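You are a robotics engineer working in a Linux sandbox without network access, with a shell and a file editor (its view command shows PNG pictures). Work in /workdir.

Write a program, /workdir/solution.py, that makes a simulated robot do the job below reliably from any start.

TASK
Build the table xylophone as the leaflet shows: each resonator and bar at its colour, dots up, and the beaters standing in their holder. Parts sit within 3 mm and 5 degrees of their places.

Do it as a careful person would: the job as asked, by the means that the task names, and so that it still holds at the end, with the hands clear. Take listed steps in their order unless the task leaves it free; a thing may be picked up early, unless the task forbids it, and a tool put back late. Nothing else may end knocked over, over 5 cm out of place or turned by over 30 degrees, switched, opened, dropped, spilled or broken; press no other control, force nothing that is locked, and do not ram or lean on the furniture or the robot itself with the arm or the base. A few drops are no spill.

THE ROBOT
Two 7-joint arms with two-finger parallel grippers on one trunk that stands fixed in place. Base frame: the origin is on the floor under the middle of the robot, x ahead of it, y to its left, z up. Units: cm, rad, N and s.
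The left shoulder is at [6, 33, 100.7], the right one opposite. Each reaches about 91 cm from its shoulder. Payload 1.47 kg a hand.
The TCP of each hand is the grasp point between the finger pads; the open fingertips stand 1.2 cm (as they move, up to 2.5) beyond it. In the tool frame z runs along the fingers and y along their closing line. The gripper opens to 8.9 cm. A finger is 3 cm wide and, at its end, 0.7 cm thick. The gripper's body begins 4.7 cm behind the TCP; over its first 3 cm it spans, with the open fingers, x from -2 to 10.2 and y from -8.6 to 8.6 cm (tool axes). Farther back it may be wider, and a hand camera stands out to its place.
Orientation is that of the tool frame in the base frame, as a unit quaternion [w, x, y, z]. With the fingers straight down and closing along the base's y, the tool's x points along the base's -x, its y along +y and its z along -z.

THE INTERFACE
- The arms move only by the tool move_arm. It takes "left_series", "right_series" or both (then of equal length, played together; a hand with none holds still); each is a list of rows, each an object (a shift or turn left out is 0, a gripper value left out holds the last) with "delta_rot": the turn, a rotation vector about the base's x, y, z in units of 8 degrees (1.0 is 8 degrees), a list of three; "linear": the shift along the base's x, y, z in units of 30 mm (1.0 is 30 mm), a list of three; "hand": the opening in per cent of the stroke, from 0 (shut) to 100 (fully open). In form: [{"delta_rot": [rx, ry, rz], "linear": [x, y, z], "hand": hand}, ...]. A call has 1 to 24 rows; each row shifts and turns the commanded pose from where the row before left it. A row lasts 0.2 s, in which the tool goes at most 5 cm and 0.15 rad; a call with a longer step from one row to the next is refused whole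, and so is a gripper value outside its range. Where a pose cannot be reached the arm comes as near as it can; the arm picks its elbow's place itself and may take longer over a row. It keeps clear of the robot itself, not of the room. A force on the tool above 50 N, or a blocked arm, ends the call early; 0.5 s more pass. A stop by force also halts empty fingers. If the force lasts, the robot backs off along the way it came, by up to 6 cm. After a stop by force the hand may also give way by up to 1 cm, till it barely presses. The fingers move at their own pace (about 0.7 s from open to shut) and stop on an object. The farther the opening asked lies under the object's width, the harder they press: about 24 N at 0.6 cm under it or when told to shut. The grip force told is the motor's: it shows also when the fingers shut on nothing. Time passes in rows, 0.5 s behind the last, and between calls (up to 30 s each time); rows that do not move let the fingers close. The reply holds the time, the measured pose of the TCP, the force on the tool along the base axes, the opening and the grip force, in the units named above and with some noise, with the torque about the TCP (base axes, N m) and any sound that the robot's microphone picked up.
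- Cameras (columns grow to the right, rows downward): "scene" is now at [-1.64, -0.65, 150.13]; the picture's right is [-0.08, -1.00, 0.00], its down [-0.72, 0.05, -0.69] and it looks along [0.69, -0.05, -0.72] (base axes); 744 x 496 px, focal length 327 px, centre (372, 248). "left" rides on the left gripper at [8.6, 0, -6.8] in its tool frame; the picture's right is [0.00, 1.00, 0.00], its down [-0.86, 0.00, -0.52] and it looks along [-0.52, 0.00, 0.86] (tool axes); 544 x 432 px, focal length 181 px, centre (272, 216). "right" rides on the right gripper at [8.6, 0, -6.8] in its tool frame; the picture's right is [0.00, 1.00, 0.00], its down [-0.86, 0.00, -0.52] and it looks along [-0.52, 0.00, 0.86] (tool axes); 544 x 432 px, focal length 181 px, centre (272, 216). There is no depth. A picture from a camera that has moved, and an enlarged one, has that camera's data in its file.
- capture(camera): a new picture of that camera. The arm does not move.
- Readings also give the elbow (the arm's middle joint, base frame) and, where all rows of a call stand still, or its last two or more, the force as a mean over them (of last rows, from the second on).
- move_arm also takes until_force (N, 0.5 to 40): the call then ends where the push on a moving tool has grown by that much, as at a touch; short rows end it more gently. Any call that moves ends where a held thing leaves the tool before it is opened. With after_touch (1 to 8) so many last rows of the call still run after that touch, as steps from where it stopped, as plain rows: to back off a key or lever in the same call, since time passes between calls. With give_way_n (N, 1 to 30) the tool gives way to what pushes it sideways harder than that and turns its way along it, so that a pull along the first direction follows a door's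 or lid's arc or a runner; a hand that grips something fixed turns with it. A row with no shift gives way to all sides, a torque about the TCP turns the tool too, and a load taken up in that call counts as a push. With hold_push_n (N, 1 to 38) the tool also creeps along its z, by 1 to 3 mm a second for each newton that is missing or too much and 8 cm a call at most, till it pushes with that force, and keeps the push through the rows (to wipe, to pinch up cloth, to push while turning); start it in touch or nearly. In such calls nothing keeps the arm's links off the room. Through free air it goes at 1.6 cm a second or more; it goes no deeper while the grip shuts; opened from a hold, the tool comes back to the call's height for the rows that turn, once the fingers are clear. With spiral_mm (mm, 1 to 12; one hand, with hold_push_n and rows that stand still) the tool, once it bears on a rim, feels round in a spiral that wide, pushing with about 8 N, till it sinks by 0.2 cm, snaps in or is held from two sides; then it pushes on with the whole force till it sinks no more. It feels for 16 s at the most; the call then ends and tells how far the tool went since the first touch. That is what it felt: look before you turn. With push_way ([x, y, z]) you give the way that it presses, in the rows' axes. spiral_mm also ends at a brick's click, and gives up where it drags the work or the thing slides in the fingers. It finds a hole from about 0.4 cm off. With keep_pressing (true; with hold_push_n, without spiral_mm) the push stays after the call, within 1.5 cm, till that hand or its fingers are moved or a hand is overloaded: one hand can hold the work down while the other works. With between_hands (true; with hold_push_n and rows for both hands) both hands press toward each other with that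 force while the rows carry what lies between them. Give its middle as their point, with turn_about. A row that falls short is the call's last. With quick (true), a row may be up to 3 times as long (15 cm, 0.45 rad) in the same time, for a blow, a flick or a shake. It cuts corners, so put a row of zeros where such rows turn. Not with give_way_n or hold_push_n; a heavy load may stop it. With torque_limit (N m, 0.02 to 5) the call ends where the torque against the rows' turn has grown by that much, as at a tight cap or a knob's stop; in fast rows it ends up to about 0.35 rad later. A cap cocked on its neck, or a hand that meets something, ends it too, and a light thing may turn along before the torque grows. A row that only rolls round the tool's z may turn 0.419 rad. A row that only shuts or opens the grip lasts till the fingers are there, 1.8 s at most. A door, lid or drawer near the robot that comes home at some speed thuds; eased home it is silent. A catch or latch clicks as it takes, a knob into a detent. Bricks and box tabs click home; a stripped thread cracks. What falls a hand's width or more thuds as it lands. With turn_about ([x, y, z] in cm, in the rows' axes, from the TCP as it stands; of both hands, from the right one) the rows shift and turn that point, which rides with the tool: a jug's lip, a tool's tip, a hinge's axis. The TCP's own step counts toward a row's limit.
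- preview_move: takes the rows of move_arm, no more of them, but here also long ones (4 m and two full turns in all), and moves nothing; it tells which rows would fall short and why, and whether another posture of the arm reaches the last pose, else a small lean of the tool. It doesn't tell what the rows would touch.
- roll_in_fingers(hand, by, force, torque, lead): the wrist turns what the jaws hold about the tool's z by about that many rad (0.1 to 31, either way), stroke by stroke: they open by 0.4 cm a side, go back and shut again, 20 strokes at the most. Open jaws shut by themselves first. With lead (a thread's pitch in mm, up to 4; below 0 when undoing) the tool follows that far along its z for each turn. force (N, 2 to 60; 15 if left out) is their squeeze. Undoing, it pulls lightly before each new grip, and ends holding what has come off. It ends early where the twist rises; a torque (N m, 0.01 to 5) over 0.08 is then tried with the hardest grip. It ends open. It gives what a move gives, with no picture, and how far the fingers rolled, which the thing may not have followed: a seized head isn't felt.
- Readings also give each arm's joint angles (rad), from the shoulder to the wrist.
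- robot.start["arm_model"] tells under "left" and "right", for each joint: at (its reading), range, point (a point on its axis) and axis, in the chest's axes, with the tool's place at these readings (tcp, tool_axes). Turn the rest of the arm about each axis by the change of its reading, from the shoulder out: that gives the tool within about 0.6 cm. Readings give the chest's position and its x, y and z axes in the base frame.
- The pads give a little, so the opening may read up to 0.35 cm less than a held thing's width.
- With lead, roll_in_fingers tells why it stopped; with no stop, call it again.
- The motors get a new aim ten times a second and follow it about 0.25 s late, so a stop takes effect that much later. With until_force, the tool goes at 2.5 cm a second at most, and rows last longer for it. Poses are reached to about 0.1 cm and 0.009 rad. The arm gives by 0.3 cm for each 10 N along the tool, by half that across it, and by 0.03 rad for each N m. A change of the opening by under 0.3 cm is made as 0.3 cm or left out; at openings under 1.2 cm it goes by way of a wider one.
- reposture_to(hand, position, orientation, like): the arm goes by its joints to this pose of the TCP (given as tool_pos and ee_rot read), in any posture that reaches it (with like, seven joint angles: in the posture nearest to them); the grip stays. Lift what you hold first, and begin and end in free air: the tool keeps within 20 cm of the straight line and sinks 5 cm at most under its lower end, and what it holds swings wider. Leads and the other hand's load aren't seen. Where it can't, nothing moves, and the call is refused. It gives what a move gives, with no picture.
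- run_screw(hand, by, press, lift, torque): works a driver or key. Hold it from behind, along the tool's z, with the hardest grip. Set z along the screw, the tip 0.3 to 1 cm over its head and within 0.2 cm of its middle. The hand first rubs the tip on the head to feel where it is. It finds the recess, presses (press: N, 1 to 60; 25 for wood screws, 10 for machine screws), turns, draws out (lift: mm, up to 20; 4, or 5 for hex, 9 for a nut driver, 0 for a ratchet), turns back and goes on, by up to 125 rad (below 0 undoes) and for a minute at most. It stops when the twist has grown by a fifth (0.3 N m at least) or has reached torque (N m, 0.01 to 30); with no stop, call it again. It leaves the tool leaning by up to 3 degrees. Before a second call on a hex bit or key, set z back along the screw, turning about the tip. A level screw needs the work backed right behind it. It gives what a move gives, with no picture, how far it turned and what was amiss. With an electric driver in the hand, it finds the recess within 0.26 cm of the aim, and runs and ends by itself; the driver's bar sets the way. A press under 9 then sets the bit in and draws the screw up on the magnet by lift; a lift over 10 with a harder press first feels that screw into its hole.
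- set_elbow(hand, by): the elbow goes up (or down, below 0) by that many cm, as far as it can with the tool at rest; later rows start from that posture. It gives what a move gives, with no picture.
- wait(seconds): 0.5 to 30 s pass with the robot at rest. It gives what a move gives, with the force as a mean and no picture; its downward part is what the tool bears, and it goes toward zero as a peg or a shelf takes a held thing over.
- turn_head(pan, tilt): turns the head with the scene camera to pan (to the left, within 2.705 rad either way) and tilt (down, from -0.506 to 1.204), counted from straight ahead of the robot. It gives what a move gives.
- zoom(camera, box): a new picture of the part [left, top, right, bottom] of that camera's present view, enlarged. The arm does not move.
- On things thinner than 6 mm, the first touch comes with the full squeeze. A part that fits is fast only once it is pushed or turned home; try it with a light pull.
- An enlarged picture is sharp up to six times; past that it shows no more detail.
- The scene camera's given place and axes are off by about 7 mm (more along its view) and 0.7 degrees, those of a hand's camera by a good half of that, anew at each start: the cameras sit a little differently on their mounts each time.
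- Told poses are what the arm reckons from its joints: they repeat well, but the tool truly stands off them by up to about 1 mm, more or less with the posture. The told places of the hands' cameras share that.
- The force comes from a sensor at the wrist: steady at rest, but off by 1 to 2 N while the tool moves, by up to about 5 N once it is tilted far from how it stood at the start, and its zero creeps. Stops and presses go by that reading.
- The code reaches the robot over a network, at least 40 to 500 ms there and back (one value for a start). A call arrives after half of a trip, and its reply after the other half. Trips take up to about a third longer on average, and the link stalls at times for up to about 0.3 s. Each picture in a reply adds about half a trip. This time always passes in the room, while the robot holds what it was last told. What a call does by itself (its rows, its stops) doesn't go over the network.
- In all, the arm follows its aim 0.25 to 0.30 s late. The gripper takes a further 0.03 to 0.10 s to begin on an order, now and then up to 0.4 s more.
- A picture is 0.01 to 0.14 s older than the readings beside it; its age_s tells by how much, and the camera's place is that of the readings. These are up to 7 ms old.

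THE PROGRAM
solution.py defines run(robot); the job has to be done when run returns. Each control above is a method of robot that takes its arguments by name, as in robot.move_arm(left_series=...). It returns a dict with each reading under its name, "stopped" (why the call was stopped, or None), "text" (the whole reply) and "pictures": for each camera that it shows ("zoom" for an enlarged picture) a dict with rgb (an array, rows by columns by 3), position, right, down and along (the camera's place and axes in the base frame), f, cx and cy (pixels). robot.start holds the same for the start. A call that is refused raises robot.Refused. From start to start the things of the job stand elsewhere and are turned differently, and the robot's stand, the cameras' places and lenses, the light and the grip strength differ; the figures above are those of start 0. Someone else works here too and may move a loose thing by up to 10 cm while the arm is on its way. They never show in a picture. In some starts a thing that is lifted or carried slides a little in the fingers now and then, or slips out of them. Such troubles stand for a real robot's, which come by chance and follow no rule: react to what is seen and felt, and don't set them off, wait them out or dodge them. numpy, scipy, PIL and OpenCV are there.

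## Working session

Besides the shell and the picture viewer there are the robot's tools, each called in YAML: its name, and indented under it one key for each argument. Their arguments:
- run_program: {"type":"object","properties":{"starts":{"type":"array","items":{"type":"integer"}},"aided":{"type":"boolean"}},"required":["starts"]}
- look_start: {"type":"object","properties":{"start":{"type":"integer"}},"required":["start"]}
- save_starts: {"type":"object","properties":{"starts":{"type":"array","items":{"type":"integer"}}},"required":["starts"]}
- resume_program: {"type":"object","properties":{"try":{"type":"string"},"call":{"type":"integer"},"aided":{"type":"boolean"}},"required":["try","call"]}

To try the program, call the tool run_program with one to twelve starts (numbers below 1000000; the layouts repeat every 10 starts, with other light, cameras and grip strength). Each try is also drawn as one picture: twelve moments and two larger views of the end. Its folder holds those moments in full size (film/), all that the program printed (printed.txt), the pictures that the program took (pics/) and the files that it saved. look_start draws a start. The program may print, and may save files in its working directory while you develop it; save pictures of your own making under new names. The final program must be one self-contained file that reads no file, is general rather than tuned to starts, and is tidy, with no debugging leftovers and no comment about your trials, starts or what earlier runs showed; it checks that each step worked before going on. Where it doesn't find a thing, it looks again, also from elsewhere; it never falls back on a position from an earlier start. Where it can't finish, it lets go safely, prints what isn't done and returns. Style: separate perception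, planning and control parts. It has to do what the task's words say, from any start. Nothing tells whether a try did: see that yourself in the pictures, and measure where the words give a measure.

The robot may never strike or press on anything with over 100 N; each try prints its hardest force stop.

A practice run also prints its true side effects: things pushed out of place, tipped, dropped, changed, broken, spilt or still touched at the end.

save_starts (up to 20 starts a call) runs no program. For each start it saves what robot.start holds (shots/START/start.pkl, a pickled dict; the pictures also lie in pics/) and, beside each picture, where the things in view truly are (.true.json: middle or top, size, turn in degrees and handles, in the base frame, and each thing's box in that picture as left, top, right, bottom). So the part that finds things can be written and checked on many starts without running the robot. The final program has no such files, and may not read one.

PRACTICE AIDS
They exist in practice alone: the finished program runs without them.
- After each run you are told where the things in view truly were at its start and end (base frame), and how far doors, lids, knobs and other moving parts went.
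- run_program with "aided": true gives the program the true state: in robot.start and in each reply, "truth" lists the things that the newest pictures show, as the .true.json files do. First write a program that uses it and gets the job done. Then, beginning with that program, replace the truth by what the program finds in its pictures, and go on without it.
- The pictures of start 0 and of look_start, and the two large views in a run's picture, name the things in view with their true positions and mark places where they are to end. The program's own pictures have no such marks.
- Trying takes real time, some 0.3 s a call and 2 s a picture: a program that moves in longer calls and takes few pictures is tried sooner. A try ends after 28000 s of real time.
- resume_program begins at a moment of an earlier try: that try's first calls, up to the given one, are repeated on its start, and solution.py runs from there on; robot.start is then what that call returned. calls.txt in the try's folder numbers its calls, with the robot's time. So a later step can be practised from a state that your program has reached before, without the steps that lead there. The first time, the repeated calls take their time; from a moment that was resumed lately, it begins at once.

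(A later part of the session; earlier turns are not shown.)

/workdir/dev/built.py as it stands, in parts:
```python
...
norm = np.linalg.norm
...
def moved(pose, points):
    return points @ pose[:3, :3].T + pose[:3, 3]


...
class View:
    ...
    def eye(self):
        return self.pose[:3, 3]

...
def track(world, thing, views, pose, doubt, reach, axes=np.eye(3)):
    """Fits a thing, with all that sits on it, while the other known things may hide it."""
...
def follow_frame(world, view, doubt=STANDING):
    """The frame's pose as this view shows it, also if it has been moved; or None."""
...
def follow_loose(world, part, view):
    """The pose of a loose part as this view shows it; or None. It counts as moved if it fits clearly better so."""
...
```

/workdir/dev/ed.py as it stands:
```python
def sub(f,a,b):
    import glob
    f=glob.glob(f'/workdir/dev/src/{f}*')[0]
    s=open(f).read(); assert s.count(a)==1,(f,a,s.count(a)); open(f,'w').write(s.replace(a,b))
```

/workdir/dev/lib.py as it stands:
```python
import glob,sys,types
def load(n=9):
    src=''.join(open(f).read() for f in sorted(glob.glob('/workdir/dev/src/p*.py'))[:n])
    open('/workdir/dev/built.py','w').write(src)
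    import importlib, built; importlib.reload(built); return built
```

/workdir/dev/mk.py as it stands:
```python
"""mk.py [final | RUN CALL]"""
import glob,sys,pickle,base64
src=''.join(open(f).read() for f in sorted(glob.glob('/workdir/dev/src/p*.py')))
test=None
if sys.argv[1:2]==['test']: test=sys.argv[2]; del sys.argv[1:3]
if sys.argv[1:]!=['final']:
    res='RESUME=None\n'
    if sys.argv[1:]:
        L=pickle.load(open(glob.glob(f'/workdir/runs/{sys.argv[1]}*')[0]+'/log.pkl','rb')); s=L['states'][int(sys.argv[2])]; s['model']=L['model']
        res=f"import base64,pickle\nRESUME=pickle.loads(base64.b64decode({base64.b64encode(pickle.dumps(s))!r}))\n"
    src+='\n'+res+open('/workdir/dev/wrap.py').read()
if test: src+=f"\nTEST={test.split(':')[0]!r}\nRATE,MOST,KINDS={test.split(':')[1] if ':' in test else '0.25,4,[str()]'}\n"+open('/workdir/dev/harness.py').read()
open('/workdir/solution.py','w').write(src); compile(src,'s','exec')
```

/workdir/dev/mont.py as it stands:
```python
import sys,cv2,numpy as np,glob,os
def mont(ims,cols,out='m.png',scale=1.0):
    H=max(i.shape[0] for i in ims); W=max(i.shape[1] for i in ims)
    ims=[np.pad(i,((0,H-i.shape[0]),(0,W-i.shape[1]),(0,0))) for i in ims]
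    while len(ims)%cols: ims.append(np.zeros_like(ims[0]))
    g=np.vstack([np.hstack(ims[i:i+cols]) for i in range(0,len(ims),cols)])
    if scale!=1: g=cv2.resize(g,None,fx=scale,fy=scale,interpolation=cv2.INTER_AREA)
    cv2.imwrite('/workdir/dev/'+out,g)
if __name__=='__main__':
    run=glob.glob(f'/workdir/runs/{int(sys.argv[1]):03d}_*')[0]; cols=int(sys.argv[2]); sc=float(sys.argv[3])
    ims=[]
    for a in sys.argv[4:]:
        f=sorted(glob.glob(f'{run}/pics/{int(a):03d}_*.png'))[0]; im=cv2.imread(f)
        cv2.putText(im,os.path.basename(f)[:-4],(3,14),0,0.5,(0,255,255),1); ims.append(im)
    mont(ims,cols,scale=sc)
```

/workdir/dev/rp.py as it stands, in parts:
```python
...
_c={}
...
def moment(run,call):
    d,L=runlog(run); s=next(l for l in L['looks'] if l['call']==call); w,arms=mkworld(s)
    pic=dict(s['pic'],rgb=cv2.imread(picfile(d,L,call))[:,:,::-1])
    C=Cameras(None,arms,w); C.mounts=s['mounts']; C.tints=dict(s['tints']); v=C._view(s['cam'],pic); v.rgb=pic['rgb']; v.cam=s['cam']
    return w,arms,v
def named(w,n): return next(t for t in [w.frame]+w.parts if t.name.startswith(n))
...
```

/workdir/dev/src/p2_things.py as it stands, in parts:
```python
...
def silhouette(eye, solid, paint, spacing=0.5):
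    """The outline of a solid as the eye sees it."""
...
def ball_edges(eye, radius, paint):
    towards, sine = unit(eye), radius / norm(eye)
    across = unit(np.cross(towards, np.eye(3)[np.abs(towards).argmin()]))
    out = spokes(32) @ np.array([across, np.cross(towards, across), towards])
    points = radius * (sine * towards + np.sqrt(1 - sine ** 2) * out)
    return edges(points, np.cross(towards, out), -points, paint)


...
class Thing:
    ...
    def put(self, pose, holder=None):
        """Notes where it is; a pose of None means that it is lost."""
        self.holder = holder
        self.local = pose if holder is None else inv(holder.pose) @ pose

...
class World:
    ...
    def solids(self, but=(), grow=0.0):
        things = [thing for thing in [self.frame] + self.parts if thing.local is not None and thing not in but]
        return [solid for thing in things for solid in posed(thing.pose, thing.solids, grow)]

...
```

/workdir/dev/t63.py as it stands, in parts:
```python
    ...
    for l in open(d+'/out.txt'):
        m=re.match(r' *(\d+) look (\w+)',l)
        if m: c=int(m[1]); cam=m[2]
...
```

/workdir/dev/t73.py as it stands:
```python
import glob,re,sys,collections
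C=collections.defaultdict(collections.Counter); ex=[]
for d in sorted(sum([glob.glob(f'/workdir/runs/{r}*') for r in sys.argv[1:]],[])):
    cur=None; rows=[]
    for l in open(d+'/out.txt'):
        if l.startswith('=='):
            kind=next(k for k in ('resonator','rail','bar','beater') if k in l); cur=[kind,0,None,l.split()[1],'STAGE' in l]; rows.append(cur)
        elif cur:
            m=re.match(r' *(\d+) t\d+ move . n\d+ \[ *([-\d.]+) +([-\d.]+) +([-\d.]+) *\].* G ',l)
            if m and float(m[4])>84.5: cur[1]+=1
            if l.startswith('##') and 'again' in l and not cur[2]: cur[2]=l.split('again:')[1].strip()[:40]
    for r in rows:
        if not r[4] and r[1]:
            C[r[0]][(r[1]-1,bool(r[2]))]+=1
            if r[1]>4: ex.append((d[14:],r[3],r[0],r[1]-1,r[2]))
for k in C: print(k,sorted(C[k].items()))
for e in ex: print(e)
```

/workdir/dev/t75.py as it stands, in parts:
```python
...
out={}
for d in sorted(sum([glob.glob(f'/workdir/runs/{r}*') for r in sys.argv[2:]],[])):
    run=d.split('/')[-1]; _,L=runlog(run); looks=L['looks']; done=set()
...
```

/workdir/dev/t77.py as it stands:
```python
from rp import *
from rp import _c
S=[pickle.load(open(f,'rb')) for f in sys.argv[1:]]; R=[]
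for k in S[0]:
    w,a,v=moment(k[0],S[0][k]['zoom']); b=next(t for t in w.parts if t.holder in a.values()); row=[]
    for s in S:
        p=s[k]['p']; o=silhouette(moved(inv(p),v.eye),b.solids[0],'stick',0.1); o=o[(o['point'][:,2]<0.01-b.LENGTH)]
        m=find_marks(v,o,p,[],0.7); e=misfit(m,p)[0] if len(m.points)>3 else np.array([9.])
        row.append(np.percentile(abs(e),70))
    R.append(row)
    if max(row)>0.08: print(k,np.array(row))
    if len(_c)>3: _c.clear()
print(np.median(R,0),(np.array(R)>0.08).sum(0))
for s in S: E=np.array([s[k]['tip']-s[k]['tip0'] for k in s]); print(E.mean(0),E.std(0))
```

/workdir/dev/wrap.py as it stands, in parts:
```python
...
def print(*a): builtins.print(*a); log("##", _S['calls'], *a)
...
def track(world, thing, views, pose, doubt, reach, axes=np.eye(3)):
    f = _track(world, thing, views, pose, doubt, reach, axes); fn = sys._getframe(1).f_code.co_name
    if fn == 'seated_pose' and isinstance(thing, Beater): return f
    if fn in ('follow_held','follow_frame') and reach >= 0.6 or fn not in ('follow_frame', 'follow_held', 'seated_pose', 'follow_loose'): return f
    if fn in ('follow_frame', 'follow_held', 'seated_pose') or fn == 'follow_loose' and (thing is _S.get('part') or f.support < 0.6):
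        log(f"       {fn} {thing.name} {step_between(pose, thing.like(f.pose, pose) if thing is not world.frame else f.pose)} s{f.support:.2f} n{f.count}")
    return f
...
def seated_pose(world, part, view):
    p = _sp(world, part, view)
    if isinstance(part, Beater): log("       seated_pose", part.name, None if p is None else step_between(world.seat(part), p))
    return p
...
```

```bash
cd /workdir/dev; PYTHONPATH=. python3 - <<'E'
from ed import sub
sub('p2', '''        """The tip is outlined densely, since the sides don't tell how far the stick has swung towards the eye."""
        sides, dense = (silhouette(eye, self.solids[0], "stick", spacing) for spacing in (0.3, 0.12))
        tip = dense[dense["point"][:, 2] < 0.01 - self.LENGTH]
        return np.concatenate([sides, tip, ball_edges(eye, self.BALL, "blue")])
''', '''        return np.concatenate([silhouette(eye, self.solids[0], "stick", 0.3), ball_edges(eye, self.BALL, "blue")])
''')
sub('p3', '''    fit = track(world, part, views, gripped, doubt, 0.4, axes)
''', '''    fit = track(world, part, views, gripped, doubt, 0.8 if isinstance(part, Beater) else 0.4, axes)
''')
E
OMP_NUM_THREADS=1 timeout 400 python3 t75.py t75_e.pkl 028 029 030 036 037 038; python3 t77.py t75_a.pkl t75_c.pkl t75_e.pkl; grep -A22 "^ 554 look" ../runs/036_start94/out.txt | cut -c1-130
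```

```text
115
('028_start54', 473) [0.22 0.19 0.02]
('028_start58', 509) [0.11 0.03 0.03]
('030_start75', 492) [0.48 0.05 0.09]
('030_start77', 492) [0.51 0.05 0.02]
('030_start78', 496) [0.14 0.03 0.03]
('036_start94', 554) [0.2  0.18 0.02]
('037_start105', 497) [0.18 0.16 0.15]
('037_start108', 541) [0.2  0.04 0.04]
('038_start115', 676) [0.21 0.08 0.08]
('038_start115', 814) [0.3  0.05 0.04]
[0.02 0.02 0.02] [10  3  2]
[ 0.03 -0.04 -0.01] [0.17 0.15 0.14]
[ 0.03 -0.04 -0.01] [0.15 0.15 0.12]
[ 0.03 -0.04 -0.01] [0.16 0.15 0.12]
 554 look right
       follow_held beater 2 [-0.02  0.   -0.06 -0.07  0.91 -0.01] s0.97 n68
       follow_frame frame [ 0.09  0.12 -0.21 -0.29 -0.05  0.53] s0.62 n194
 555 look right
       follow_held beater 2 [-0.03  0.01 -0.12 -0.2   1.21 -0.01] s0.98 n108
 556 t1070 move r n5 [ 77.59 -19.35  92.62] az14.0 p47.8 r-0.3 w0.75 F[0.1, 0.6, 1.2]   
 557 t1072 move r n24 [ 77.64 -19.33  92.49] az14.0 p48.3 r-0.4 w0.75 F[-0.2, 0.9, 1.3] G stopped in row 5 (right hand): the force
 558 look right
       follow_held beater 2 [0.   0.01 0.   0.06 0.08 0.  ] s0.92 n34
 559 t1073 move r n2 [ 77.64 -19.43  92.95] az14.1 p47.7 r-0.3 w0.75 F[-0.3, 1.2, 0.7]   
 560 look right
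       follow_held beater 2 [-0.02  0.02 -0.04 -0.21  0.51 -0.  ] s0.98 n40
       follow_frame frame [ 0.    0.02 -0.06 -0.35  0.24 -0.3 ] s0.67 n245
 561 t1076 move r n6 [ 77.04 -25.46  93.02] az14.1 p47.3 r-0.2 w0.75 F[0.0, 0.5, 0.6]   
 562 look right
       follow_held beater 2 [ 0.01 -0.08 -0.04 -0.19  0.57  0.  ] s0.99 n72
       follow_frame frame [ 0.15  0.15 -0.21 -0.24  0.03  0.37] s0.63 n211
 563 look right
       follow_held beater 2 [ 0.01 -0.07 -0.05 -0.18  0.61 -0.  ] s0.99 n113
 564 t1079 move r n6 [ 77.11 -19.43  93.  ] az13.8 p47.8 r-0.4 w0.75 F[-0.1, 0.8, 0.9]   
 565 t1081 move r n2 [ 77.29 -19.23  92.9 ] az14.0 p47.6 r-0.2 w0.75 F[0.1, 0.9, 0.9]   
 566 t1083 move r n24 [ 77.3  -19.18  92.48] az14.1 p47.9 r-0.2 w0.75 F[-0.1, 0.9, 1.5] G stopped in row 7 (right hand): the force
 567 look right
```

```bash
cd /workdir/dev; PYTHONPATH=. python3 - <<'E'
from ed import sub
sub('p3', '''0.8 if isinstance(part, Beater) else 0.4, axes)''', '''part.held_reach, axes)''')
sub('p2', '''    seated_gap     how far''', '''    held_reach     how far off its outline may be in the fingers
    seated_gap     how far''')
sub('p2', '''    seated_doubt, seated_gap, hold = (0.3, 0.3, 0.05, 0.2, 0.2, 2.0), 0.28, 0.8
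''', '''    seated_doubt, seated_gap, held_reach, hold = (0.3, 0.3, 0.05, 0.2, 0.2, 2.0), 0.28, 0.4, 0.8
''')
sub('p2', '''    held_doubt = (0.1, 0.1, 0.12, 0.4, 1.0, 0.1)
''', '''    held_doubt, held_reach = (0.1, 0.1, 0.12, 0.4, 1.0, 0.1), 0.8
''')
sub('p3', '''    """Looks up to reach cm to each side of an outline for the edges of its paints."""
''', '''    """Looks up to reach cm to each side of an outline for the edges of its paints.

    A stick before other wood shows only by its shade.
    """
''')
E
sed -i "s/and reach >= 0.6 or/and reach in (0.6, 1.5) or/" wrap.py
cat > t78.py <<'E'
from rp import *
from rp import _c
import re
ST=B.STICK; D=[]; S=[]
for d in sorted(sum([glob.glob(f'/workdir/runs/{r}*') for r in sys.argv[1:]],[])):
    r=d.split('/')[-1]; c=None; part=None
    for l in open(d+'/out.txt'):
        m=re.match(r'== \d+ cpu\d+ (beater \d)?',l)
        if m: part=m[1]
        m=re.match(r' *(\d+) look (\w+)',l)
        if m: c=int(m[1])
        m=re.match(r' +(follow_loose|seated_pose) (beater \d)',l)
        if m and (m[1]=='seated_pose' or m[2]==part):
            try: w,a,v=moment(r,c)
            except Exception: continue
            t=named(w,m[2]); P=[]
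            if m[1]=='seated_pose':
                p=follow_frame(w,v)
                if p is None: continue
                w.frame.put(p)
            for s in (-1,ST):
                B.STICK=s; P.append(follow_loose(w,t,v) if m[1]=='follow_loose' else seated_pose(w,t,v))
            if (P[0] is None)!=(P[1] is None): print(r,c,m[0],[p is None for p in P],l[-60:].strip())
            elif P[0] is not None:
                pt=np.array([[0,0,-8.]]); e=(moved(P[1],pt)-moved(P[0],pt))[0]; (D if m[1]=='follow_loose' else S).append(norm(e))
                if norm(e)>0.15: print(r,c,m[0],e)
    _c.clear()
print(len(D),np.percentile(D,[50,90,100]),len(S),np.percentile(S,[50,90,100]))
E
(OMP_NUM_THREADS=1 timeout 560 python3 t78.py 028 029 030 > o1.txt 2>&1 &  OMP_NUM_THREADS=1 timeout 560 python3 t78.py 036 037 038 > o2.txt 2>&1; wait); cat o1.txt o2.txt
```

```text
028_start50 531        seated_pose beater 1 [ 0.09 -0.   -0.19]
028_start50 531        seated_pose beater 2 [-0.12  0.05  0.28]
028_start52 493        seated_pose beater 1 [-0.14  0.04  0.27]
028_start56 528        seated_pose beater 1 [ 0.09 -0.01 -0.19]
028_start59 705        seated_pose beater 1 [ 0.13 -0.01 -0.21]
029_start65 500        seated_pose beater 1 [0.13 0.02 0.07]
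029_start65 530        seated_pose beater 1 [-0.18  0.05  0.35]
029_start66 562        seated_pose beater 1 [ 0.1  -0.02 -0.2 ]
029_start67 494        seated_pose beater 2 [-0.03  0.01  0.26]
029_start69 505        seated_pose beater 1 [ 0.16 -0.04 -0.25]
030_start70 527        seated_pose beater 1 [ 0.09 -0.01 -0.18]
030_start70 527        seated_pose beater 2 [ 0.1   0.02 -0.19]
030_start73 515        seated_pose beater 2 [0.22 0.11 0.06]
030_start73 520        seated_pose beater 1 [ 0.13 -0.03 -0.26]
030_start75 525        seated_pose beater 1 [-0.13  0.04  0.27]
030_start76 627        seated_pose beater 1 [ 0.1  -0.02 -0.2 ]
030_start76 627        seated_pose beater 2 [ 0.05  0.01 -0.22]
030_start77 515        seated_pose beater 1 [ 0.15 -0.04 -0.26]
030_start79 524        seated_pose beater 1 [ 0.13 -0.01 -0.22]
030_start79 524        seated_pose beater 2 [ 0.11 -0.02 -0.26]
290 [0.   0.   0.02] 117 [0.03 0.24 0.39]
036_start90 637        seated_pose beater 1 [-0.13  0.03  0.29]
036_start91 938        seated_pose beater 2 [ 0.25 -0.06 -0.55]
036_start95 523        seated_pose beater 1 [ 0.09 -0.01 -0.19]
036_start97 501        seated_pose beater 2 [ 0.3  -0.12  0.13]
037_start100 499        seated_pose beater 1 [-0.03 -0.02  0.16]
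037_start100 530        seated_pose beater 2 [-0.25  0.08  0.56]
037_start101 514        seated_pose beater 1 [-0.15  0.05  0.27]
037_start102 521        seated_pose beater 2 [-0.1   0.03  0.29]
037_start105 511        seated_pose beater 2 [-0.11  0.03  0.28]
037_start106 520        seated_pose beater 2 [-0.07 -0.    0.2 ]
037_start107 602        seated_pose beater 2 [ 0.18 -0.03 -0.46]
037_start108 579        seated_pose beater 2 [-0.12  0.03  0.28]
037_start109 562        seated_pose beater 1 [ 0.12 -0.02 -0.21]
038_start113 558        seated_pose beater 2 [-0.21  0.06  0.54]
038_start115 847        seated_pose beater 2 [ 0.16 -0.03 -0.49]
038_start117 505        seated_pose beater 1 [-0.1   0.01  0.19]
038_start129 526        seated_pose beater 1 [0.59 0.61 0.31]
283 [0.   0.   0.02] 113 [0.02 0.29 0.91]
```

```bash
cd /workdir/dev; awk 'length>120' src/p*; rm -rf src_v13; cp -r src src_v13; python3 mk.py
```

```text
(no output)
```

run_program:
  starts: [111,112,114,118,125,135,128,120,123,126]

```text
start 111: the program ran to its end; ended at 885 s after 518 calls; force stops 0; side effects: none; picture: runs/039_start111/film.png
truly, at the start (base frame, cm): xylophone frame middle [82.3, 0.8, 79.4], turned -92.0 degrees; pin rail middle [54.9, 1.2, 76.0], turned -88.0 degrees; pin rail middle [59.8, -0.3, 76.0], turned -93.0 degrees; red resonator middle [59.1, -32.1, 78.1], turned 69.0 degrees; red dot bar middle [74.0, 26.7, 74.7], turned -91.0 degrees; orange resonator middle [55.2, 31.7, 77.6], turned 94.0 degrees; orange dot bar middle [74.2, -38.2, 74.7], turned -98.0 degrees; yellow resonator middle [53.8, -44.4, 77.2], turned 98.0 degrees; yellow dot bar middle [75.9, 38.4, 74.7], turned -96.0 degrees; green resonator middle [58.2, 46.2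, 77.1], turned 126.0 degrees; green dot bar middle [79.3, -25.8, 74.7], turned -94.0 degrees; teal resonator middle [65.1, -26.8, 76.7], turned 73.0 degrees; teal dot bar middle [76.4, -49.0, 74.7], turned -63.0 degrees; blue resonator middle [62.1, 33.8, 76.4], turned 55.0 degrees; blue dot bar middle [76.1, 32.0, 74.7], turned -90.0 degrees; purple resonator middle [57.0, -38.5, 76.2], turned 109.0 degrees
truly, at the end (base frame, cm): xylophone frame middle [82.3, 0.8, 79.4], turned -92.0 degrees; pin rail middle [87.1, 2.5, 85.4], turned -95.0 degrees; pin rail middle [77.6, 2.9, 85.4], turned -90.0 degrees; red resonator middle [83.0, 17.3, 80.7], turned 88.0 degrees; red dot bar middle [83.0, 17.4, 86.2], turned -93.0 degrees; orange resonator middle [82.8, 13.1, 81.2], turned 86.0 degrees; orange dot bar middle [82.9, 13.3, 86.2], turned -92.0 degrees; yellow resonator middle [82.6, 8.9, 81.6], turned 143.0 degrees; yellow dot bar middle [82.6, 9.0, 86.2], turned -92.0 degrees; green resonator middle [82.4, 4.7, 81.7], turned 75.0 degrees; green dot bar middle [82.5, 4.9, 86.2], turned -92.0 degrees; teal resonator middle [82.2, 0.7, 82.1], turned 101.0 degrees; teal dot bar middle [82.2, 0.7, 86.2], turned -92.0 degrees; blue resonator middle [82.1, -3.6, 82.4], turned 28.0 degrees; blue dot bar middle [82.1, -3.5, 86.2], turned -92.0 degrees; purple dot bar middle [81.8, -7.7, 86.2], turned -92.0 degrees
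The xylophone is built.

start 112: the program ran to its end; ended at 921 s after 509 calls; force stops 0; side effects: none; picture: runs/039_start112/film.png
truly, at the start (base frame, cm): xylophone frame middle [77.9, 1.1, 79.4], turned -93.0 degrees; pin rail middle [51.8, -0.8, 76.0], turned -91.0 degrees; pin rail middle [60.6, 1.9, 76.0], turned -92.0 degrees; red resonator middle [57.0, -31.4, 78.1], turned 95.0 degrees; red dot bar middle [73.2, 26.9, 74.7], turned -91.0 degrees; orange resonator middle [54.2, 32.3, 77.6], turned 88.0 degrees; orange dot bar middle [74.2, -39.2, 74.7], turned -92.0 degrees; yellow resonator middle [55.2, -46.2, 77.2], turned 82.0 degrees; yellow dot bar middle [76.0, 38.5, 74.7], turned -86.0 degrees; green resonator middle [54.3, 46.0, 77.1], turned 54.0 degrees; green dot bar middle [75.8, -26.2, 74.7], turned -89.0 degrees; teal resonator middle [57.4, -19.9, 76.7], turned 94.0 degrees; teal dot bar middle [78.0, -49.0, 74.7], turned -121.0 degrees; blue resonator middle [60.9, 37.4, 76.4], turned 93.0 degrees; blue dot bar middle [76.7, 32.5, 74.7], turned -87.0 degrees; purple resonator middle [59.0, -38.6, 76.2], turned 76.0 degrees
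truly, at the end (base frame, cm): xylophone frame middle [77.9, 1.1, 79.4], turned -93.0 degrees; pin rail middle [82.8, 2.7, 85.4], turned -96.0 degrees; pin rail middle [73.3, 3.3, 85.4], turned -90.0 degrees; red resonator middle [78.9, 17.6, 80.7], turned 112.0 degrees; red dot bar middle [79.0, 17.8, 86.2], turned -93.0 degrees; orange resonator middle [78.6, 13.4, 81.2], turned 81.0 degrees; orange dot bar middle [78.7, 13.5, 86.2], turned -94.0 degrees; yellow resonator middle [78.5, 9.3, 81.6], turned 124.0 degrees; yellow dot bar middle [78.4, 9.4, 86.2], turned -93.0 degrees; green resonator middle [78.2, 5.0, 81.7], turned 2.0 degrees; green dot bar middle [78.1, 5.2, 86.2], turned -94.0 degrees; teal resonator middle [77.9, 1.0, 82.1], turned 106.0 degrees; teal dot bar middle [77.9, 1.0, 86.2], turned -93.0 degrees; blue resonator middle [77.7, -3.4, 82.4], turned 59.0 degrees; blue dot bar middle [77.7, -3.2, 86.2], turned -93.0 degrees; purple dot bar middle [77.4, -7.4, 86.2], turned -93.0 degrees
The xylophone is built.

start 114: the program ran to its end; ended at 967 s after 521 calls; force stops 0; side effects: none; picture: runs/039_start114/film.png
truly, at the start (base frame, cm): xylophone frame middle [83.5, 0.1, 79.4], turned -91.0 degrees; pin rail middle [54.2, -10.5, 76.0], turned -89.0 degrees; pin rail middle [60.0, 0.9, 76.0], turned -87.0 degrees; red resonator middle [57.8, -32.8, 78.1], turned 89.0 degrees; red dot bar middle [75.1, 25.9, 74.7], turned -92.0 degrees; orange resonator middle [52.7, 26.6, 77.6], turned 96.0 degrees; orange dot bar middle [73.1, -39.0, 74.7], turned -87.0 degrees; yellow resonator middle [53.3, -45.1, 77.2], turned 85.0 degrees; yellow dot bar middle [79.2, 39.0, 74.7], turned -90.0 degrees; green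 resonator middle [53.0, 40.9, 77.1], turned 95.0 degrees; green dot bar middle [73.2, -26.6, 74.7], turned -93.0 degrees; teal resonator middle [59.6, -22.0, 76.7], turned 102.0 degrees; teal dot bar middle [70.7, -47.4, 74.7], turned -75.0 degrees; blue resonator middle [60.4, 33.9, 76.4], turned 74.0 degrees; blue dot bar middle [73.1, 31.4, 74.7], turned -92.0 degrees; purple resonator middle [58.7, -42.3, 76.2], turned 83.0 degrees
truly, at the end (base frame, cm): xylophone frame middle [83.5, 0.1, 79.4], turned -91.0 degrees; pin rail middle [88.2, 1.9, 85.4], turned -94.0 degrees; pin rail middle [78.8, 2.1, 85.4], turned -88.0 degrees; red resonator middle [83.8, 16.7, 80.7], turned 113.0 degrees; red dot bar middle [83.8, 16.8, 86.2], turned -91.0 degrees; orange resonator middle [83.7, 12.4, 81.2], turned 88.0 degrees; orange dot bar middle [83.7, 12.5, 86.2], turned -91.0 degrees; yellow resonator middle [83.7, 8.2, 81.6], turned 125.0 degrees; yellow dot bar middle [83.6, 8.2, 86.2], turned -91.0 degrees; green resonator middle [83.5, 4.1, 81.7], turned 54.0 degrees; green dot bar middle [83.4, 4.2, 86.2], turned -91.0 degrees; teal resonator middle [83.5, 0.0, 82.1], turned 104.0 degrees; teal dot bar middle [83.4, 0.0, 86.2], turned -91.0 degrees; blue resonator middle [83.3, -4.3, 82.4], turned 55.0 degrees; blue dot bar middle [83.3, -4.2, 86.2], turned -91.0 degrees; purple dot bar middle [83.2, -8.4, 86.2], turned -91.0 degrees
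The xylophone is built.

start 118: the program ran to its end; ended at 900 s after 506 calls; force stops 0; side effects: none; picture: runs/039_start118/film.png
truly, at the start (base frame, cm): xylophone frame middle [78.0, -1.1, 79.4], turned -89.0 degrees; pin rail middle [54.9, 1.4, 76.0], turned -92.0 degrees; pin rail middle [60.0, -0.5, 76.0], turned -91.0 degrees; red resonator middle [56.2, -31.4, 78.1], turned 79.0 degrees; red dot bar middle [73.1, 27.0, 74.7], turned -92.0 degrees; orange resonator middle [61.4, 33.0, 77.6], turned 81.0 degrees; orange dot bar middle [72.9, -37.9, 74.7], turned -96.0 degrees; yellow resonator middle [66.4, -44.3, 77.2], turned 70.0 degrees; yellow dot bar middle [75.1, 38.2, 74.7], turned -89.0 degrees; green resonator middle [55.0, 45.6, 77.1], turned 92.0 degrees; green dot bar middle [70.7, -26.6, 74.7], turned -88.0 degrees; teal resonator middle [53.4, -23.9, 76.7], turned 82.0 degrees; teal dot bar middle [82.1, -48.4, 74.7], turned -92.0 degrees; blue resonator middle [53.5, 34.7, 76.4], turned 102.0 degrees; blue dot bar middle [75.0, 32.1, 74.7], turned -90.0 degrees; purple resonator middle [57.5, -43.3, 76.2], turned 113.0 degrees
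truly, at the end (base frame, cm): xylophone frame middle [78.0, -1.1, 79.4], turned -89.0 degrees; pin rail middle [82.7, 0.9, 85.4], turned -92.0 degrees; pin rail middle [73.2, 0.7, 85.4], turned -86.0 degrees; red resonator middle [77.6, 15.5, 80.7], turned 105.0 degrees; red dot bar middle [77.7, 15.6, 86.2], turned -89.0 degrees; orange resonator middle [77.7, 11.1, 81.2], turned 49.0 degrees; orange dot bar middle [77.7, 11.4, 86.2], turned -89.0 degrees; yellow resonator middle [77.7, 7.1, 81.6], turned 114.0 degrees; yellow dot bar middle [77.8, 7.2, 86.2], turned -89.0 degrees; green resonator middle [77.9, 2.9, 81.7], turned 44.0 degrees; green dot bar middle [77.8, 2.9, 86.2], turned -88.0 degrees; teal resonator middle [78.0, -1.3, 82.1], turned 101.0 degrees; teal dot bar middle [77.9, -1.2, 86.2], turned -88.0 degrees; blue resonator middle [78.1, -5.5, 82.4], turned 70.0 degrees; blue dot bar middle [78.1, -5.4, 86.2], turned -88.0 degrees; purple resonator middle [78.1, -9.8, 82.6], turned 139.0 degrees
The xylophone is built.

start 125: the program ran to its end; ended at 941 s after 599 calls; force stops 0; side effects: none; picture: runs/039_start125/film.png
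truly, at the start (base frame, cm): xylophone frame middle [77.4, -0.8, 79.4], turned -90.0 degrees; pin rail middle [55.1, -0.6, 76.0], turned -87.0 degrees; pin rail middle [61.6, 0.5, 76.0], turned -90.0 degrees; red resonator middle [53.2, -28.5, 78.1], turned 100.0 degrees; red dot bar middle [78.0, 26.2, 74.7], turned -94.0 degrees; orange resonator middle [62.2, 31.5, 77.6], turned 84.0 degrees; orange dot bar middle [77.4, -37.2, 74.7], turned -91.0 degrees; yellow resonator middle [58.5, -48.9, 77.2], turned 89.0 degrees; yellow dot bar middle [82.0, 38.3, 74.7], turned -97.0 degrees; green resonator middle [57.1, 49.1, 77.1], turned 63.0 degrees; green dot bar middle [74.4, -25.9, 74.7], turned -88.0 degrees; teal resonator middle [63.0, -32.6, 76.7], turned 114.0 degrees; teal dot bar middle [73.4, -47.0, 74.7], turned -102.0 degrees; blue resonator middle [53.0, 29.5, 76.4], turned 85.0 degrees; blue dot bar middle [77.4, 32.0, 74.7], turned -90.0 degrees; purple resonator middle [56.0, -38.2, 76.2], turned 90.0 degrees
truly, at the end (base frame, cm): xylophone frame middle [77.4, -0.8, 79.4], turned -90.0 degrees; pin rail middle [82.1, 1.1, 85.4], turned -93.0 degrees; pin rail middle [72.6, 1.0, 85.4], turned -87.0 degrees; red resonator middle [77.2, 15.7, 80.7], turned 123.0 degrees; red dot bar middle [77.2, 15.8, 86.2], turned -90.0 degrees; orange resonator middle [77.3, 11.5, 81.2], turned 60.0 degrees; orange dot bar middle [77.3, 11.7, 86.2], turned -90.0 degrees; yellow resonator middle [77.4, 7.3, 81.6], turned 140.0 degrees; yellow dot bar middle [77.4, 7.5, 86.2], turned -90.0 degrees; green resonator middle [77.3, 3.1, 81.7], turned -132.0 degrees; green dot bar middle [77.3, 3.3, 86.2], turned -90.0 degrees; teal resonator middle [77.3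, -1.0, 82.1], turned 147.0 degrees; teal dot bar middle [77.4, -1.0, 86.2], turned -90.0 degrees; blue resonator middle [77.4, -5.3, 82.4], turned 60.0 degrees; blue dot bar middle [77.4, -5.2, 86.2], turned -90.0 degrees; purple resonator middle [77.4, -9.5, 82.6], turned 129.0 degrees
Trying again: the left arm didn't get through: stopped in row 13 (left hand): the held thing left the tool; the commanded pose is now the measured one.
Trying again: the left arm didn't get through: stopped in row 3 (left hand): the held thing left the tool; the commanded pose is now the measured one.
The xylophone is built.

start 135: the program ran to its end; ended at 983 s after 526 calls; force stops 0; side effects: none; picture: runs/039_start135/film.png
truly, at the start (base frame, cm): xylophone frame middle [77.4, -0.8, 79.4], turned -90.0 degrees; pin rail middle [55.1, -0.6, 76.0], turned -87.0 degrees; pin rail middle [61.6, 0.5, 76.0], turned -90.0 degrees; red resonator middle [53.3, -28.4, 78.1], turned 100.0 degrees; red dot bar middle [78.0, 26.3, 74.7], turned -94.0 degrees; orange resonator middle [62.2, 31.6, 77.6], turned 84.0 degrees; orange dot bar middle [77.4, -37.1, 74.7], turned -91.0 degrees; yellow resonator middle [58.5, -48.9, 77.2], turned 89.0 degrees; yellow dot bar middle [82.0, 38.3, 74.7], turned -97.0 degrees; green resonator middle [57.0, 49.1, 77.1], turned 63.0 degrees; green dot bar middle [74.4, -25.9, 74.7], turned -88.0 degrees; teal resonator middle [63.0, -32.6, 76.7], turned 114.0 degrees; teal dot bar middle [73.4, -47.0, 74.7], turned -102.0 degrees; blue resonator middle [53.0, 29.6, 76.4], turned 85.0 degrees; blue dot bar middle [77.4, 32.0, 74.7], turned -90.0 degrees; purple resonator middle [56.0, -38.2, 76.2], turned 90.0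 degrees
truly, at the end (base frame, cm): xylophone frame middle [77.4, -0.8, 79.4], turned -90.0 degrees; pin rail middle [82.1, 1.1, 85.4], turned -93.0 degrees; pin rail middle [72.6, 1.1, 85.4], turned -87.0 degrees; red resonator middle [77.2, 15.7, 80.7], turned 122.0 degrees; red dot bar middle [77.2, 15.7, 86.2], turned -89.0 degrees; orange resonator middle [77.2, 11.6, 81.2], turned 82.0 degrees; orange dot bar middle [77.3, 11.5, 86.2], turned -90.0 degrees; yellow resonator middle [77.4, 7.4, 81.6], turned 137.0 degrees; yellow dot bar middle [77.2, 7.5, 86.2], turned -90.0 degrees; green resonator middle [77.3, 3.2, 81.7], turned 19.0 degrees; green dot bar middle [77.3, 3.3, 86.2], turned -89.0 degrees; teal resonator middle [77.4, -1.0, 82.1], turned 147.0 degrees; teal dot bar middle [77.3, -0.9, 86.2], turned -90.0 degrees; blue resonator middle [77.4, -5.3, 82.4], turned 83.0 degrees; blue dot bar middle [77.4, -5.1, 86.2], turned -90.0 degrees; purple dot bar middle [77.4, -9.3, 86.2], turned -90.0 degrees
Trying again: the right arm didn't get through: out of reach.
The xylophone is built.

start 128: the program ran to its end; ended at 963 s after 539 calls; force stops 0; side effects: none; picture: runs/039_start128/film.png
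truly, at the start (base frame, cm): xylophone frame middle [78.0, -1.1, 79.4], turned -89.0 degrees; pin rail middle [54.9, 1.4, 76.0], turned -92.0 degrees; pin rail middle [60.0, -0.5, 76.0], turned -91.0 degrees; red resonator middle [56.2, -31.4, 78.1], turned 79.0 degrees; red dot bar middle [73.1, 27.0, 74.7], turned -92.0 degrees; orange resonator middle [61.4, 33.0, 77.6], turned 81.0 degrees; orange dot bar middle [72.9, -37.9, 74.7], turned -96.0 degrees; yellow resonator middle [66.5, -44.3, 77.2], turned 70.0 degrees; yellow dot bar middle [75.1, 38.3, 74.7], turned -89.0 degrees; green resonator middle [55.0, 45.6, 77.1], turned 92.0 degrees; green dot bar middle [70.7, -26.6, 74.7], turned -88.0 degrees; teal resonator middle [53.4, -23.9, 76.7], turned 82.0 degrees; teal dot bar middle [82.1, -48.4, 74.7], turned -92.0 degrees; blue resonator middle [53.4, 34.7, 76.4], turned 102.0 degrees; blue dot bar middle [75.0, 32.1, 74.7], turned -90.0 degrees; purple resonator middle [57.5, -43.2, 76.2], turned 113.0 degrees
truly, at the end (base frame, cm): xylophone frame middle [78.0, -1.1, 79.4], turned -89.0 degrees; pin rail middle [82.7, 0.9, 85.4], turned -92.0 degrees; pin rail middle [73.2, 0.7, 85.4], turned -86.0 degrees; red resonator middle [77.7, 15.5, 80.7], turned 99.0 degrees; red dot bar middle [77.5, 15.6, 86.2], turned -89.0 degrees; orange resonator middle [77.7, 11.3, 81.2], turned 55.0 degrees; orange dot bar middle [77.7, 11.4, 86.2], turned -89.0 degrees; yellow resonator middle [77.8, 7.1, 81.6], turned 117.0 degrees; yellow dot bar middle [77.9, 7.2, 86.2], turned -89.0 degrees; green resonator middle [77.9, 2.9, 81.7], turned 41.0 degrees; green dot bar middle [77.9, 3.0, 86.2], turned -89.0 degrees; teal resonator middle [78.0, -1.3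, 82.1], turned 88.0 degrees; teal dot bar middle [77.9, -1.2, 86.2], turned -89.0 degrees; blue resonator middle [78.2, -5.5, 82.4], turned 70.0 degrees; blue dot bar middle [78.1, -5.4, 86.2], turned -89.0 degrees; purple dot bar middle [78.2, -9.6, 86.2], turned -89.0 degrees
Trying again: the left arm didn't get through: stopped in row 5 (left hand): the held thing left the tool; the commanded pose is now the measured one.
The xylophone is built.

start 120: the program ran to its end; ended at 934 s after 541 calls; force stops 0; side effects: none; picture: runs/039_start120/film.png
truly, at the start (base frame, cm): xylophone frame middle [81.9, 0.4, 79.4], turned -91.0 degrees; pin rail middle [53.0, -5.2, 76.0], turned -92.0 degrees; pin rail middle [60.4, 3.5, 76.0], turned -87.0 degrees; red resonator middle [58.8, -32.7, 78.1], turned 87.0 degrees; red dot bar middle [77.4, 26.3, 74.7], turned -92.0 degrees; orange resonator middle [55.8, 32.3, 77.6], turned 85.0 degrees; orange dot bar middle [73.3, -38.4, 74.7], turned -93.0 degrees; yellow resonator middle [56.7, -43.7, 77.2], turned 75.0 degrees; yellow dot bar middle [73.2, 39.3, 74.7], turned -90.0 degrees; green resonator middle [69.9, 52.3, 77.1], turned 105.0 degrees; green dot bar middle [73.6, -25.8, 74.7], turned -95.0 degrees; teal resonator middle [60.0, -24.1, 76.7], turned 120.0 degrees; teal dot bar middle [76.2, -46.1, 74.7], turned -104.0 degrees; blue resonator middle [60.6, 40.2, 76.4], turned 91.0 degrees; blue dot bar middle [72.4, 34.0, 74.7], turned -94.0 degrees; purple resonator middle [53.6, -32.7, 76.2], turned 93.0 degrees
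truly, at the end (base frame, cm): xylophone frame middle [81.9, 0.4, 79.4], turned -91.0 degrees; pin rail middle [86.7, 2.2, 85.4], turned -94.0 degrees; pin rail middle [77.2, 2.3, 85.4], turned -88.0 degrees; red resonator middle [82.3, 16.9, 80.7], turned 116.0 degrees; red dot bar middle [82.1, 16.9, 86.2], turned -91.0 degrees; orange resonator middle [82.1, 12.7, 81.2], turned 79.0 degrees; orange dot bar middle [82.1, 12.7, 86.2], turned -91.0 degrees; yellow resonator middle [82.0, 8.6, 81.6], turned 110.0 degrees; yellow dot bar middle [82.1, 8.5, 86.2], turned -91.0 degrees; green resonator middle [82.0, 4.4, 81.7], turned 59.0 degrees; green dot bar middle [81.9, 4.4, 86.2], turned -91.0 degrees; teal resonator middle [82.0, 0.2, 82.1], turned 118.0 degrees; teal dot bar middle [81.9, 0.2, 86.2], turned -91.0 degrees; blue resonator middle [81.8, -4.1, 82.4], turned 53.0 degrees; blue dot bar middle [81.8, -3.9, 86.2], turned -91.0 degrees; purple dot bar middle [81.7, -8.1, 86.2], turned -91.0 degrees
The xylophone is built.

start 123: the program ran to its end; ended at 863 s after 532 calls; force stops 0; side effects: none; picture: runs/039_start123/film.png
truly, at the start (base frame, cm): xylophone frame middle [78.9, -0.8, 79.4], turned -85.0 degrees; pin rail middle [56.2, 0.0, 76.0], turned -89.0 degrees; pin rail middle [60.4, 0.0, 76.0], turned -88.0 degrees; red resonator middle [57.8, -32.7, 78.1], turned 76.0 degrees; red dot bar middle [73.1, 26.6, 74.7], turned -94.0 degrees; orange resonator middle [67.0, 33.4, 77.6], turned 94.0 degrees; orange dot bar middle [77.6, -38.9, 74.7], turned -91.0 degrees; yellow resonator middle [60.1, -48.2, 77.2], turned 114.0 degrees; yellow dot bar middle [72.7, 38.3, 74.7], turned -90.0 degrees;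 green resonator middle [53.2, 36.8, 77.1], turned 102.0 degrees; green dot bar middle [75.0, -26.4, 74.7], turned -86.0 degrees; teal resonator middle [61.3, -26.3, 76.7], turned 101.0 degrees; teal dot bar middle [75.9, -45.0, 74.7], turned -96.0 degrees; blue resonator middle [57.7, 42.7, 76.4], turned 73.0 degrees; blue dot bar middle [83.5, 33.0, 74.7], turned -89.0 degrees; purple resonator middle [61.8, -39.7, 76.2], turned 61.0 degrees
truly, at the end (base frame, cm): xylophone frame middle [78.9, -0.8, 79.4], turned -85.0 degrees; pin rail middle [83.5, 1.4, 85.4], turned -88.0 degrees; pin rail middle [74.0, 0.6, 85.4], turned -82.0 degrees; red resonator middle [77.4, 15.7, 80.7], turned 95.0 degrees; red dot bar middle [77.5, 15.8, 86.2], turned -85.0 degrees; orange resonator middle [77.9, 11.4, 81.2], turned 72.0 degrees; orange dot bar middle [77.9, 11.6, 86.2], turned -85.0 degrees; yellow dot bar middle [78.2, 7.4, 86.2], turned -84.0 degrees; green resonator middle [78.7, 3.1, 81.7], turned 61.0 degrees; green dot bar middle [78.6, 3.3, 86.2], turned -85.0 degrees; teal resonator middle [79.0, -1.1, 82.1], turned 103.0 degrees; teal dot bar middle [78.9, -0.9, 86.2], turned -85.0 degrees; blue resonator middle [79.3, -5.3, 82.4], turned 35.0 degrees; blue dot bar middle [79.3, -5.1, 86.2], turned -85.0 degrees; purple resonator middle [79.7, -9.5, 82.6], turned 92.0 degrees; purple dot bar middle [79.6, -9.3, 86.2], turned -85.0 degrees
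Trying again: the left arm didn't get through: stopped in row 3 (left hand): the held thing left the tool; the commanded pose is now the measured one.
The xylophone is built.

start 126: the program ran to its end; ended at 948 s after 525 calls; force stops 0; side effects: none; picture: runs/039_start126/film.png
truly, at the start (base frame, cm): xylophone frame middle [78.8, -0.6, 79.4], turned -88.0 degrees; pin rail middle [56.4, 2.7, 76.0], turned -89.0 degrees; pin rail middle [61.3, -0.2, 76.0], turned -91.0 degrees; red resonator middle [56.9, -31.1, 78.1], turned 91.0 degrees; red dot bar middle [75.8, 27.0, 74.7], turned -88.0 degrees; orange resonator middle [60.2, 31.4, 77.6], turned 93.0 degrees; orange dot bar middle [76.6, -38.7, 74.7], turned -90.0 degrees; yellow resonator middle [71.1, -53.0, 77.2], turned 75.0 degrees; yellow dot bar middle [75.8, 38.1, 74.7], turned -82.0 degrees; green resonator middle [58.8, 44.5, 77.1], turned 100.0 degrees; green dot bar middle [78.0, -26.4, 74.7], turned -93.0 degrees; teal resonator middle [56.2, -20.4, 76.7], turned 108.0 degrees; teal dot bar middle [77.8, -44.7, 74.7], turned -84.0 degrees; blue resonator middle [61.3, 39.1, 76.4], turned 85.0 degrees; blue dot bar middle [75.0, 32.1, 74.7], turned -90.0 degrees; purple resonator middle [65.1, -45.1, 76.2], turned 78.0 degrees
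truly, at the end (base frame, cm): xylophone frame middle [78.8, -0.6, 79.4], turned -88.0 degrees; pin rail middle [83.5, 1.3, 85.4], turned -91.0 degrees; pin rail middle [74.0, 1.1, 85.4], turned -85.0 degrees; red resonator middle [78.3, 16.0, 80.7], turned 116.0 degrees; red dot bar middle [78.3, 16.0, 86.2], turned -89.0 degrees; orange resonator middle [78.4, 11.7, 81.2], turned 67.0 degrees; orange dot bar middle [78.3, 11.8, 86.2], turned -89.0 degrees; yellow resonator middle [78.6, 7.5, 81.6], turned 124.0 degrees; yellow dot bar middle [78.5, 7.5, 86.2], turned -89.0 degrees; green resonator middle [78.5, 3.2, 81.7], turned 61.0 degrees; green dot bar middle [78.6, 3.4, 86.2], turned -88.0 degrees; teal resonator middle [78.8, -0.8, 82.1], turned 122.0 degrees; teal dot bar middle [78.9, -0.9, 86.2], turned -88.0 degrees; blue resonator middle [78.9, -5.0, 82.4], turned 47.0 degrees; blue dot bar middle [78.9, -5.0, 86.2], turned -89.0 degrees; purple resonator middle [79.0, -9.2, 82.6], turned 105.0 degrees
The xylophone is built.
```

```bash
cd /workdir/dev; python3 sm.py 039; python3 t73.py 039; grep -B12 -A3 "out of reach" ../runs/039_start135/out.txt | cut -c1-150;  grep -B8 -A1 "out of reach" ../runs/038_start113/out.txt | cut -c1-150; grep -B8 -A1 "out of reach" ../runs/038_start115/out.txt | cut -c1-150; cat ends.py
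```

```text
--- 039_start111
27:redR< slid[ 0.18 -0.08 -0.04 0. 0.03 0. ] | 252:bt1<S | 272:bt2>S | 488:bt2> 518 The xylophone is built.
--- 039_start112
222:rail2< slid[ 0.23 0.01 -0.78 0.1 -4.64 -0.05] | 240:bt1<S | 260:bt2>S | 358:tealB> x1 | 479:bt2> slid[ 0.04 0.17 -0.11 -0.14 -1.42 -0. ] 509 The xylophone is built.
--- 039_start114
241:bt1>S | 260:bt2<S | 340:orangeB>S x1 | 489:bt2> 521 The xylophone is built.
--- 039_start118
241:bt1<S | 262:bt2>S | 451:bt1> slid[-0.02 -0.23 0. -0.06 0.12 0. ] | 476:bt2> 506 The xylophone is built.
--- 039_start120
70:yellowR> slid[ 0.24 0.04 -0.03 0.03 -0.23 0. ] | 251:bt1<S | 272:bt2>S | 356:orangeB>S x1 | 486:bt1> slid[-0.02 -0.22 0. -0.07 0.24 0. ] | 510:bt2> slid[-0.02 -0.24 0. -0.45 0.24 0. ] 541 The xylophone is built.
--- 039_start123
130:blueR< SLIP@140 z82.35 | 239:rail2> slid[ 0.3 -0.03 -0.75 0.04 -5.04 0.05] | 259:bt1<S | 279:bt2>S | 501:bt2> 532 The xylophone is built.
--- 039_start125
27:redR< x1 | 92:greenR< SLIP@104 z94.24 | 187:purpleR> x1 | 213:pinkR> x1 | 238:rail1> x1 | 291:bt1<S | 311:bt2>S | 467:purpleB< SLIP@477 z79.07 SLIP@478 z81.38 | 511:pinkB> REF | 536:bt1> x1 | 568:bt2> 598 The xylophone is built.
--- 039_start126
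89:greenR< x2 | 259:bt1<S | 279:bt2>S | 468:bt1> slid[-0.03 0.22 0. 0.05 0.56 -0. ] | 494:bt2> slid[-0. 0.2 -0.03 -0.11 -0.39 -0. ] 525 The xylophone is built.
--- 039_start128
240:bt1<S | 261:bt2>S | 327:yellowB< SLIP@339 z92.75 | 353:yellowB< slid[ 0.02 -0.02 -0.28 0.01 2.56 -0.12] | 376:greenB> slid[-0.02 -0. -0.32 0.01 0.21 -0.26] | 455:pinkB> slid[-0.02 -0. -0.23 0. -0.05 -0.1 ] | 481:bt1> slid[-0.03 0.25 -0. -0.24 0.24 0. ] | 506:bt2> slid[-0.04 0.29 -0. -0.11 0.54 0. ] 539 The xylophone is built.
--- 039_start135
192:rail1> x1 slid[-0. -0.1 -0.25 -0.17 0.32 0.13] | 245:bt1<S | 265:bt2>S | 369:tealB> 372 the right arm didn't get through: out of reach. | 495:bt2> slid[ 0.03 -0.23 0.11 0.04 -0.62 0. ] 526 The xylophone is built.
resonator [((0, False), 38), ((1, False), 40), ((2, False), 1), ((3, False), 1)]
rail [((0, False), 18), ((1, False), 2)]
bar [((0, False), 79), ((1, False), 1)]
beater [((1, False), 19), ((2, False), 1)]
 365 t688 move r n15 [74.58  3.09 88.6 ] az1.9 p55.4 r-0.6 w3.19 F[-2.2, 2.4, 0.6] G  
 366 look right
       follow_held green bar [ 0.03  0.05  0.   -0.01 -0.06 -0.13] s0.89 n129
 367 t690 move r n1 [74.55  3.12 88.57] az1.9 p55.4 r-0.6 w3.59 F[-2.4, 2.4, 0.6]   
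 368 t692 move r n5 [74.5   3.07 93.56] az1.9 p55.4 r-0.6 w3.59 F[-2.2, 2.6, 0.5]   
 369 look right
       follow_frame frame [-0.01  0.02  0.07  0.02  0.11 -0.01] s0.80 n909
       seated_pose green bar [-0.01 -0.02  0.07  0.   -0.02  0.17] s0.97 n181
== 369 cpu38 teal bar right c0.6/0.0  pick [ 72.24 -46.81  77.05] az-11.9 p55.9 r-0.1 o4.5 place [76.16 -0.97 88.59] az1.2 p55.9 r-0.0
 370 t696 move r n10 [ 59.84   3.05 106.05] az2.2 p55.3 r-0.8 w3.59 F[-2.4, 2.5, 0.4]   
 371 t698 repo r n0 [ 59.98 -46.86 106.03] az-11.6 p56.1 r-0.3 w3.59 F[-2.1, 2.1, 0.6]   
 372 t700 move r n10 [ 61.21 -46.84 103.72] az-11.6 p55.6 r-0.3 w4.51 F[-2.1, 1.9, 0.8]   
## 372 Trying again: the right arm didn't get through: out of reach.
 373 t704 repo r n0 [ 38.01 -55.95 107.98] az-0.3 p45.0 r0.0 w4.51 F[-2.0, 2.0, 0.9]   
 375 look scene
 376 look scene
 357 look left
       follow_held yellow bar [ 0.13  0.02 -0.05 -0.   -0.4  -0.08] s0.93 n140
 358 t601 move l n2 [71.56 38.55 78.06] az0.1 p55.5 r0.1 w3.2 F[-0.5, -0.1, -0.1]   
 359 t604 move l n13 [71.58 38.56 77.09] az0.1 p55.8 r0.1 w3.2 F[-0.2, -0.1, 1.1] G stopped in row 10 (left hand): the force on the tool changed by as
 360 t604 move l n1 [71.57 38.56 77.08] az0.1 p55.8 r0.1 w4.52 F[-0.5, 0.0, 0.8]   
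 361 t606 move l n4 [71.56 38.56 81.12] az0.1 p55.8 r0.1 w4.52 F[-0.5, -0.2, 0.7]   
 362 look left
       follow_loose yellow bar [0.06 0.13 0.01 0.   0.02 0.16] s0.99 n184
## 362 Trying again: the left arm didn't get through: out of reach.
 363 t609 move l n13 [ 60.02  38.54 106.06] az0.0 p55.5 r0.2 w4.52 F[-0.5, -0.2, 0.7]   
 152 look left
       follow_held green resonator [ 0.03 -0.01 -0.02  0.    0.01  0.  ] s0.98 n89
 153 t311 move l n2 [56.5  49.22 82.62] az6.3 p50.1 r-0.1 w3.49 F[0.3, 2.1, -0.6]   
 154 t315 move l n13 [56.49 49.24 81.63] az6.3 p50.1 r-0.1 w3.49 F[0.8, 2.7, 0.3] G stopped in row 11 (left hand): the force on the tool changed by as
 155 t316 move l n1 [56.49 49.25 81.62] az5.8 p50.1 r-0.1 w5.0 F[0.4, 2.5, 0.2]   
 156 t318 move l n4 [56.49 49.18 85.62] az5.8 p50.1 r-0.1 w5.0 F[0.8, 2.3, -0.1]   
 157 look left
       follow_loose green resonator [-0.13  0.09 -0.01 -0.    0.   -0.  ] s0.95 n96
## 157 Trying again: the left arm didn't get through: out of reach.
 158 t322 move l n10 [ 56.38  49.24 105.95] az5.6 p50.1 r-0.3 w5.0 F[0.5, 2.3, -0.2]   
# last scene close-ups of runs, cropped about the frame
import glob,sys,cv2,json,numpy as np
from mont import mont
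ims=[]
for d in sorted(sum([glob.glob(f'/workdir/runs/{r}*') for r in sys.argv[2:]],[])):
    f=sorted(glob.glob(f'{d}/pics/*zoom*.png'),key=lambda p:int(p.split('/')[-1].split('_')[0]))[-1]
    im=cv2.imread(f); h,w=im.shape[:2]; im=im[int(h*.08):int(h*.78),int(w*.24):int(w*.80)].copy()
    im=cv2.resize(im,None,fx=float(sys.argv[1]),fy=float(sys.argv[1]),interpolation=cv2.INTER_CUBIC)
    cv2.putText(im,d.split('/')[-1],(3,14),0,0.5,(0,0,255),1); ims.append(im)
mont(ims,3 if len(ims)<7 else 4)
```

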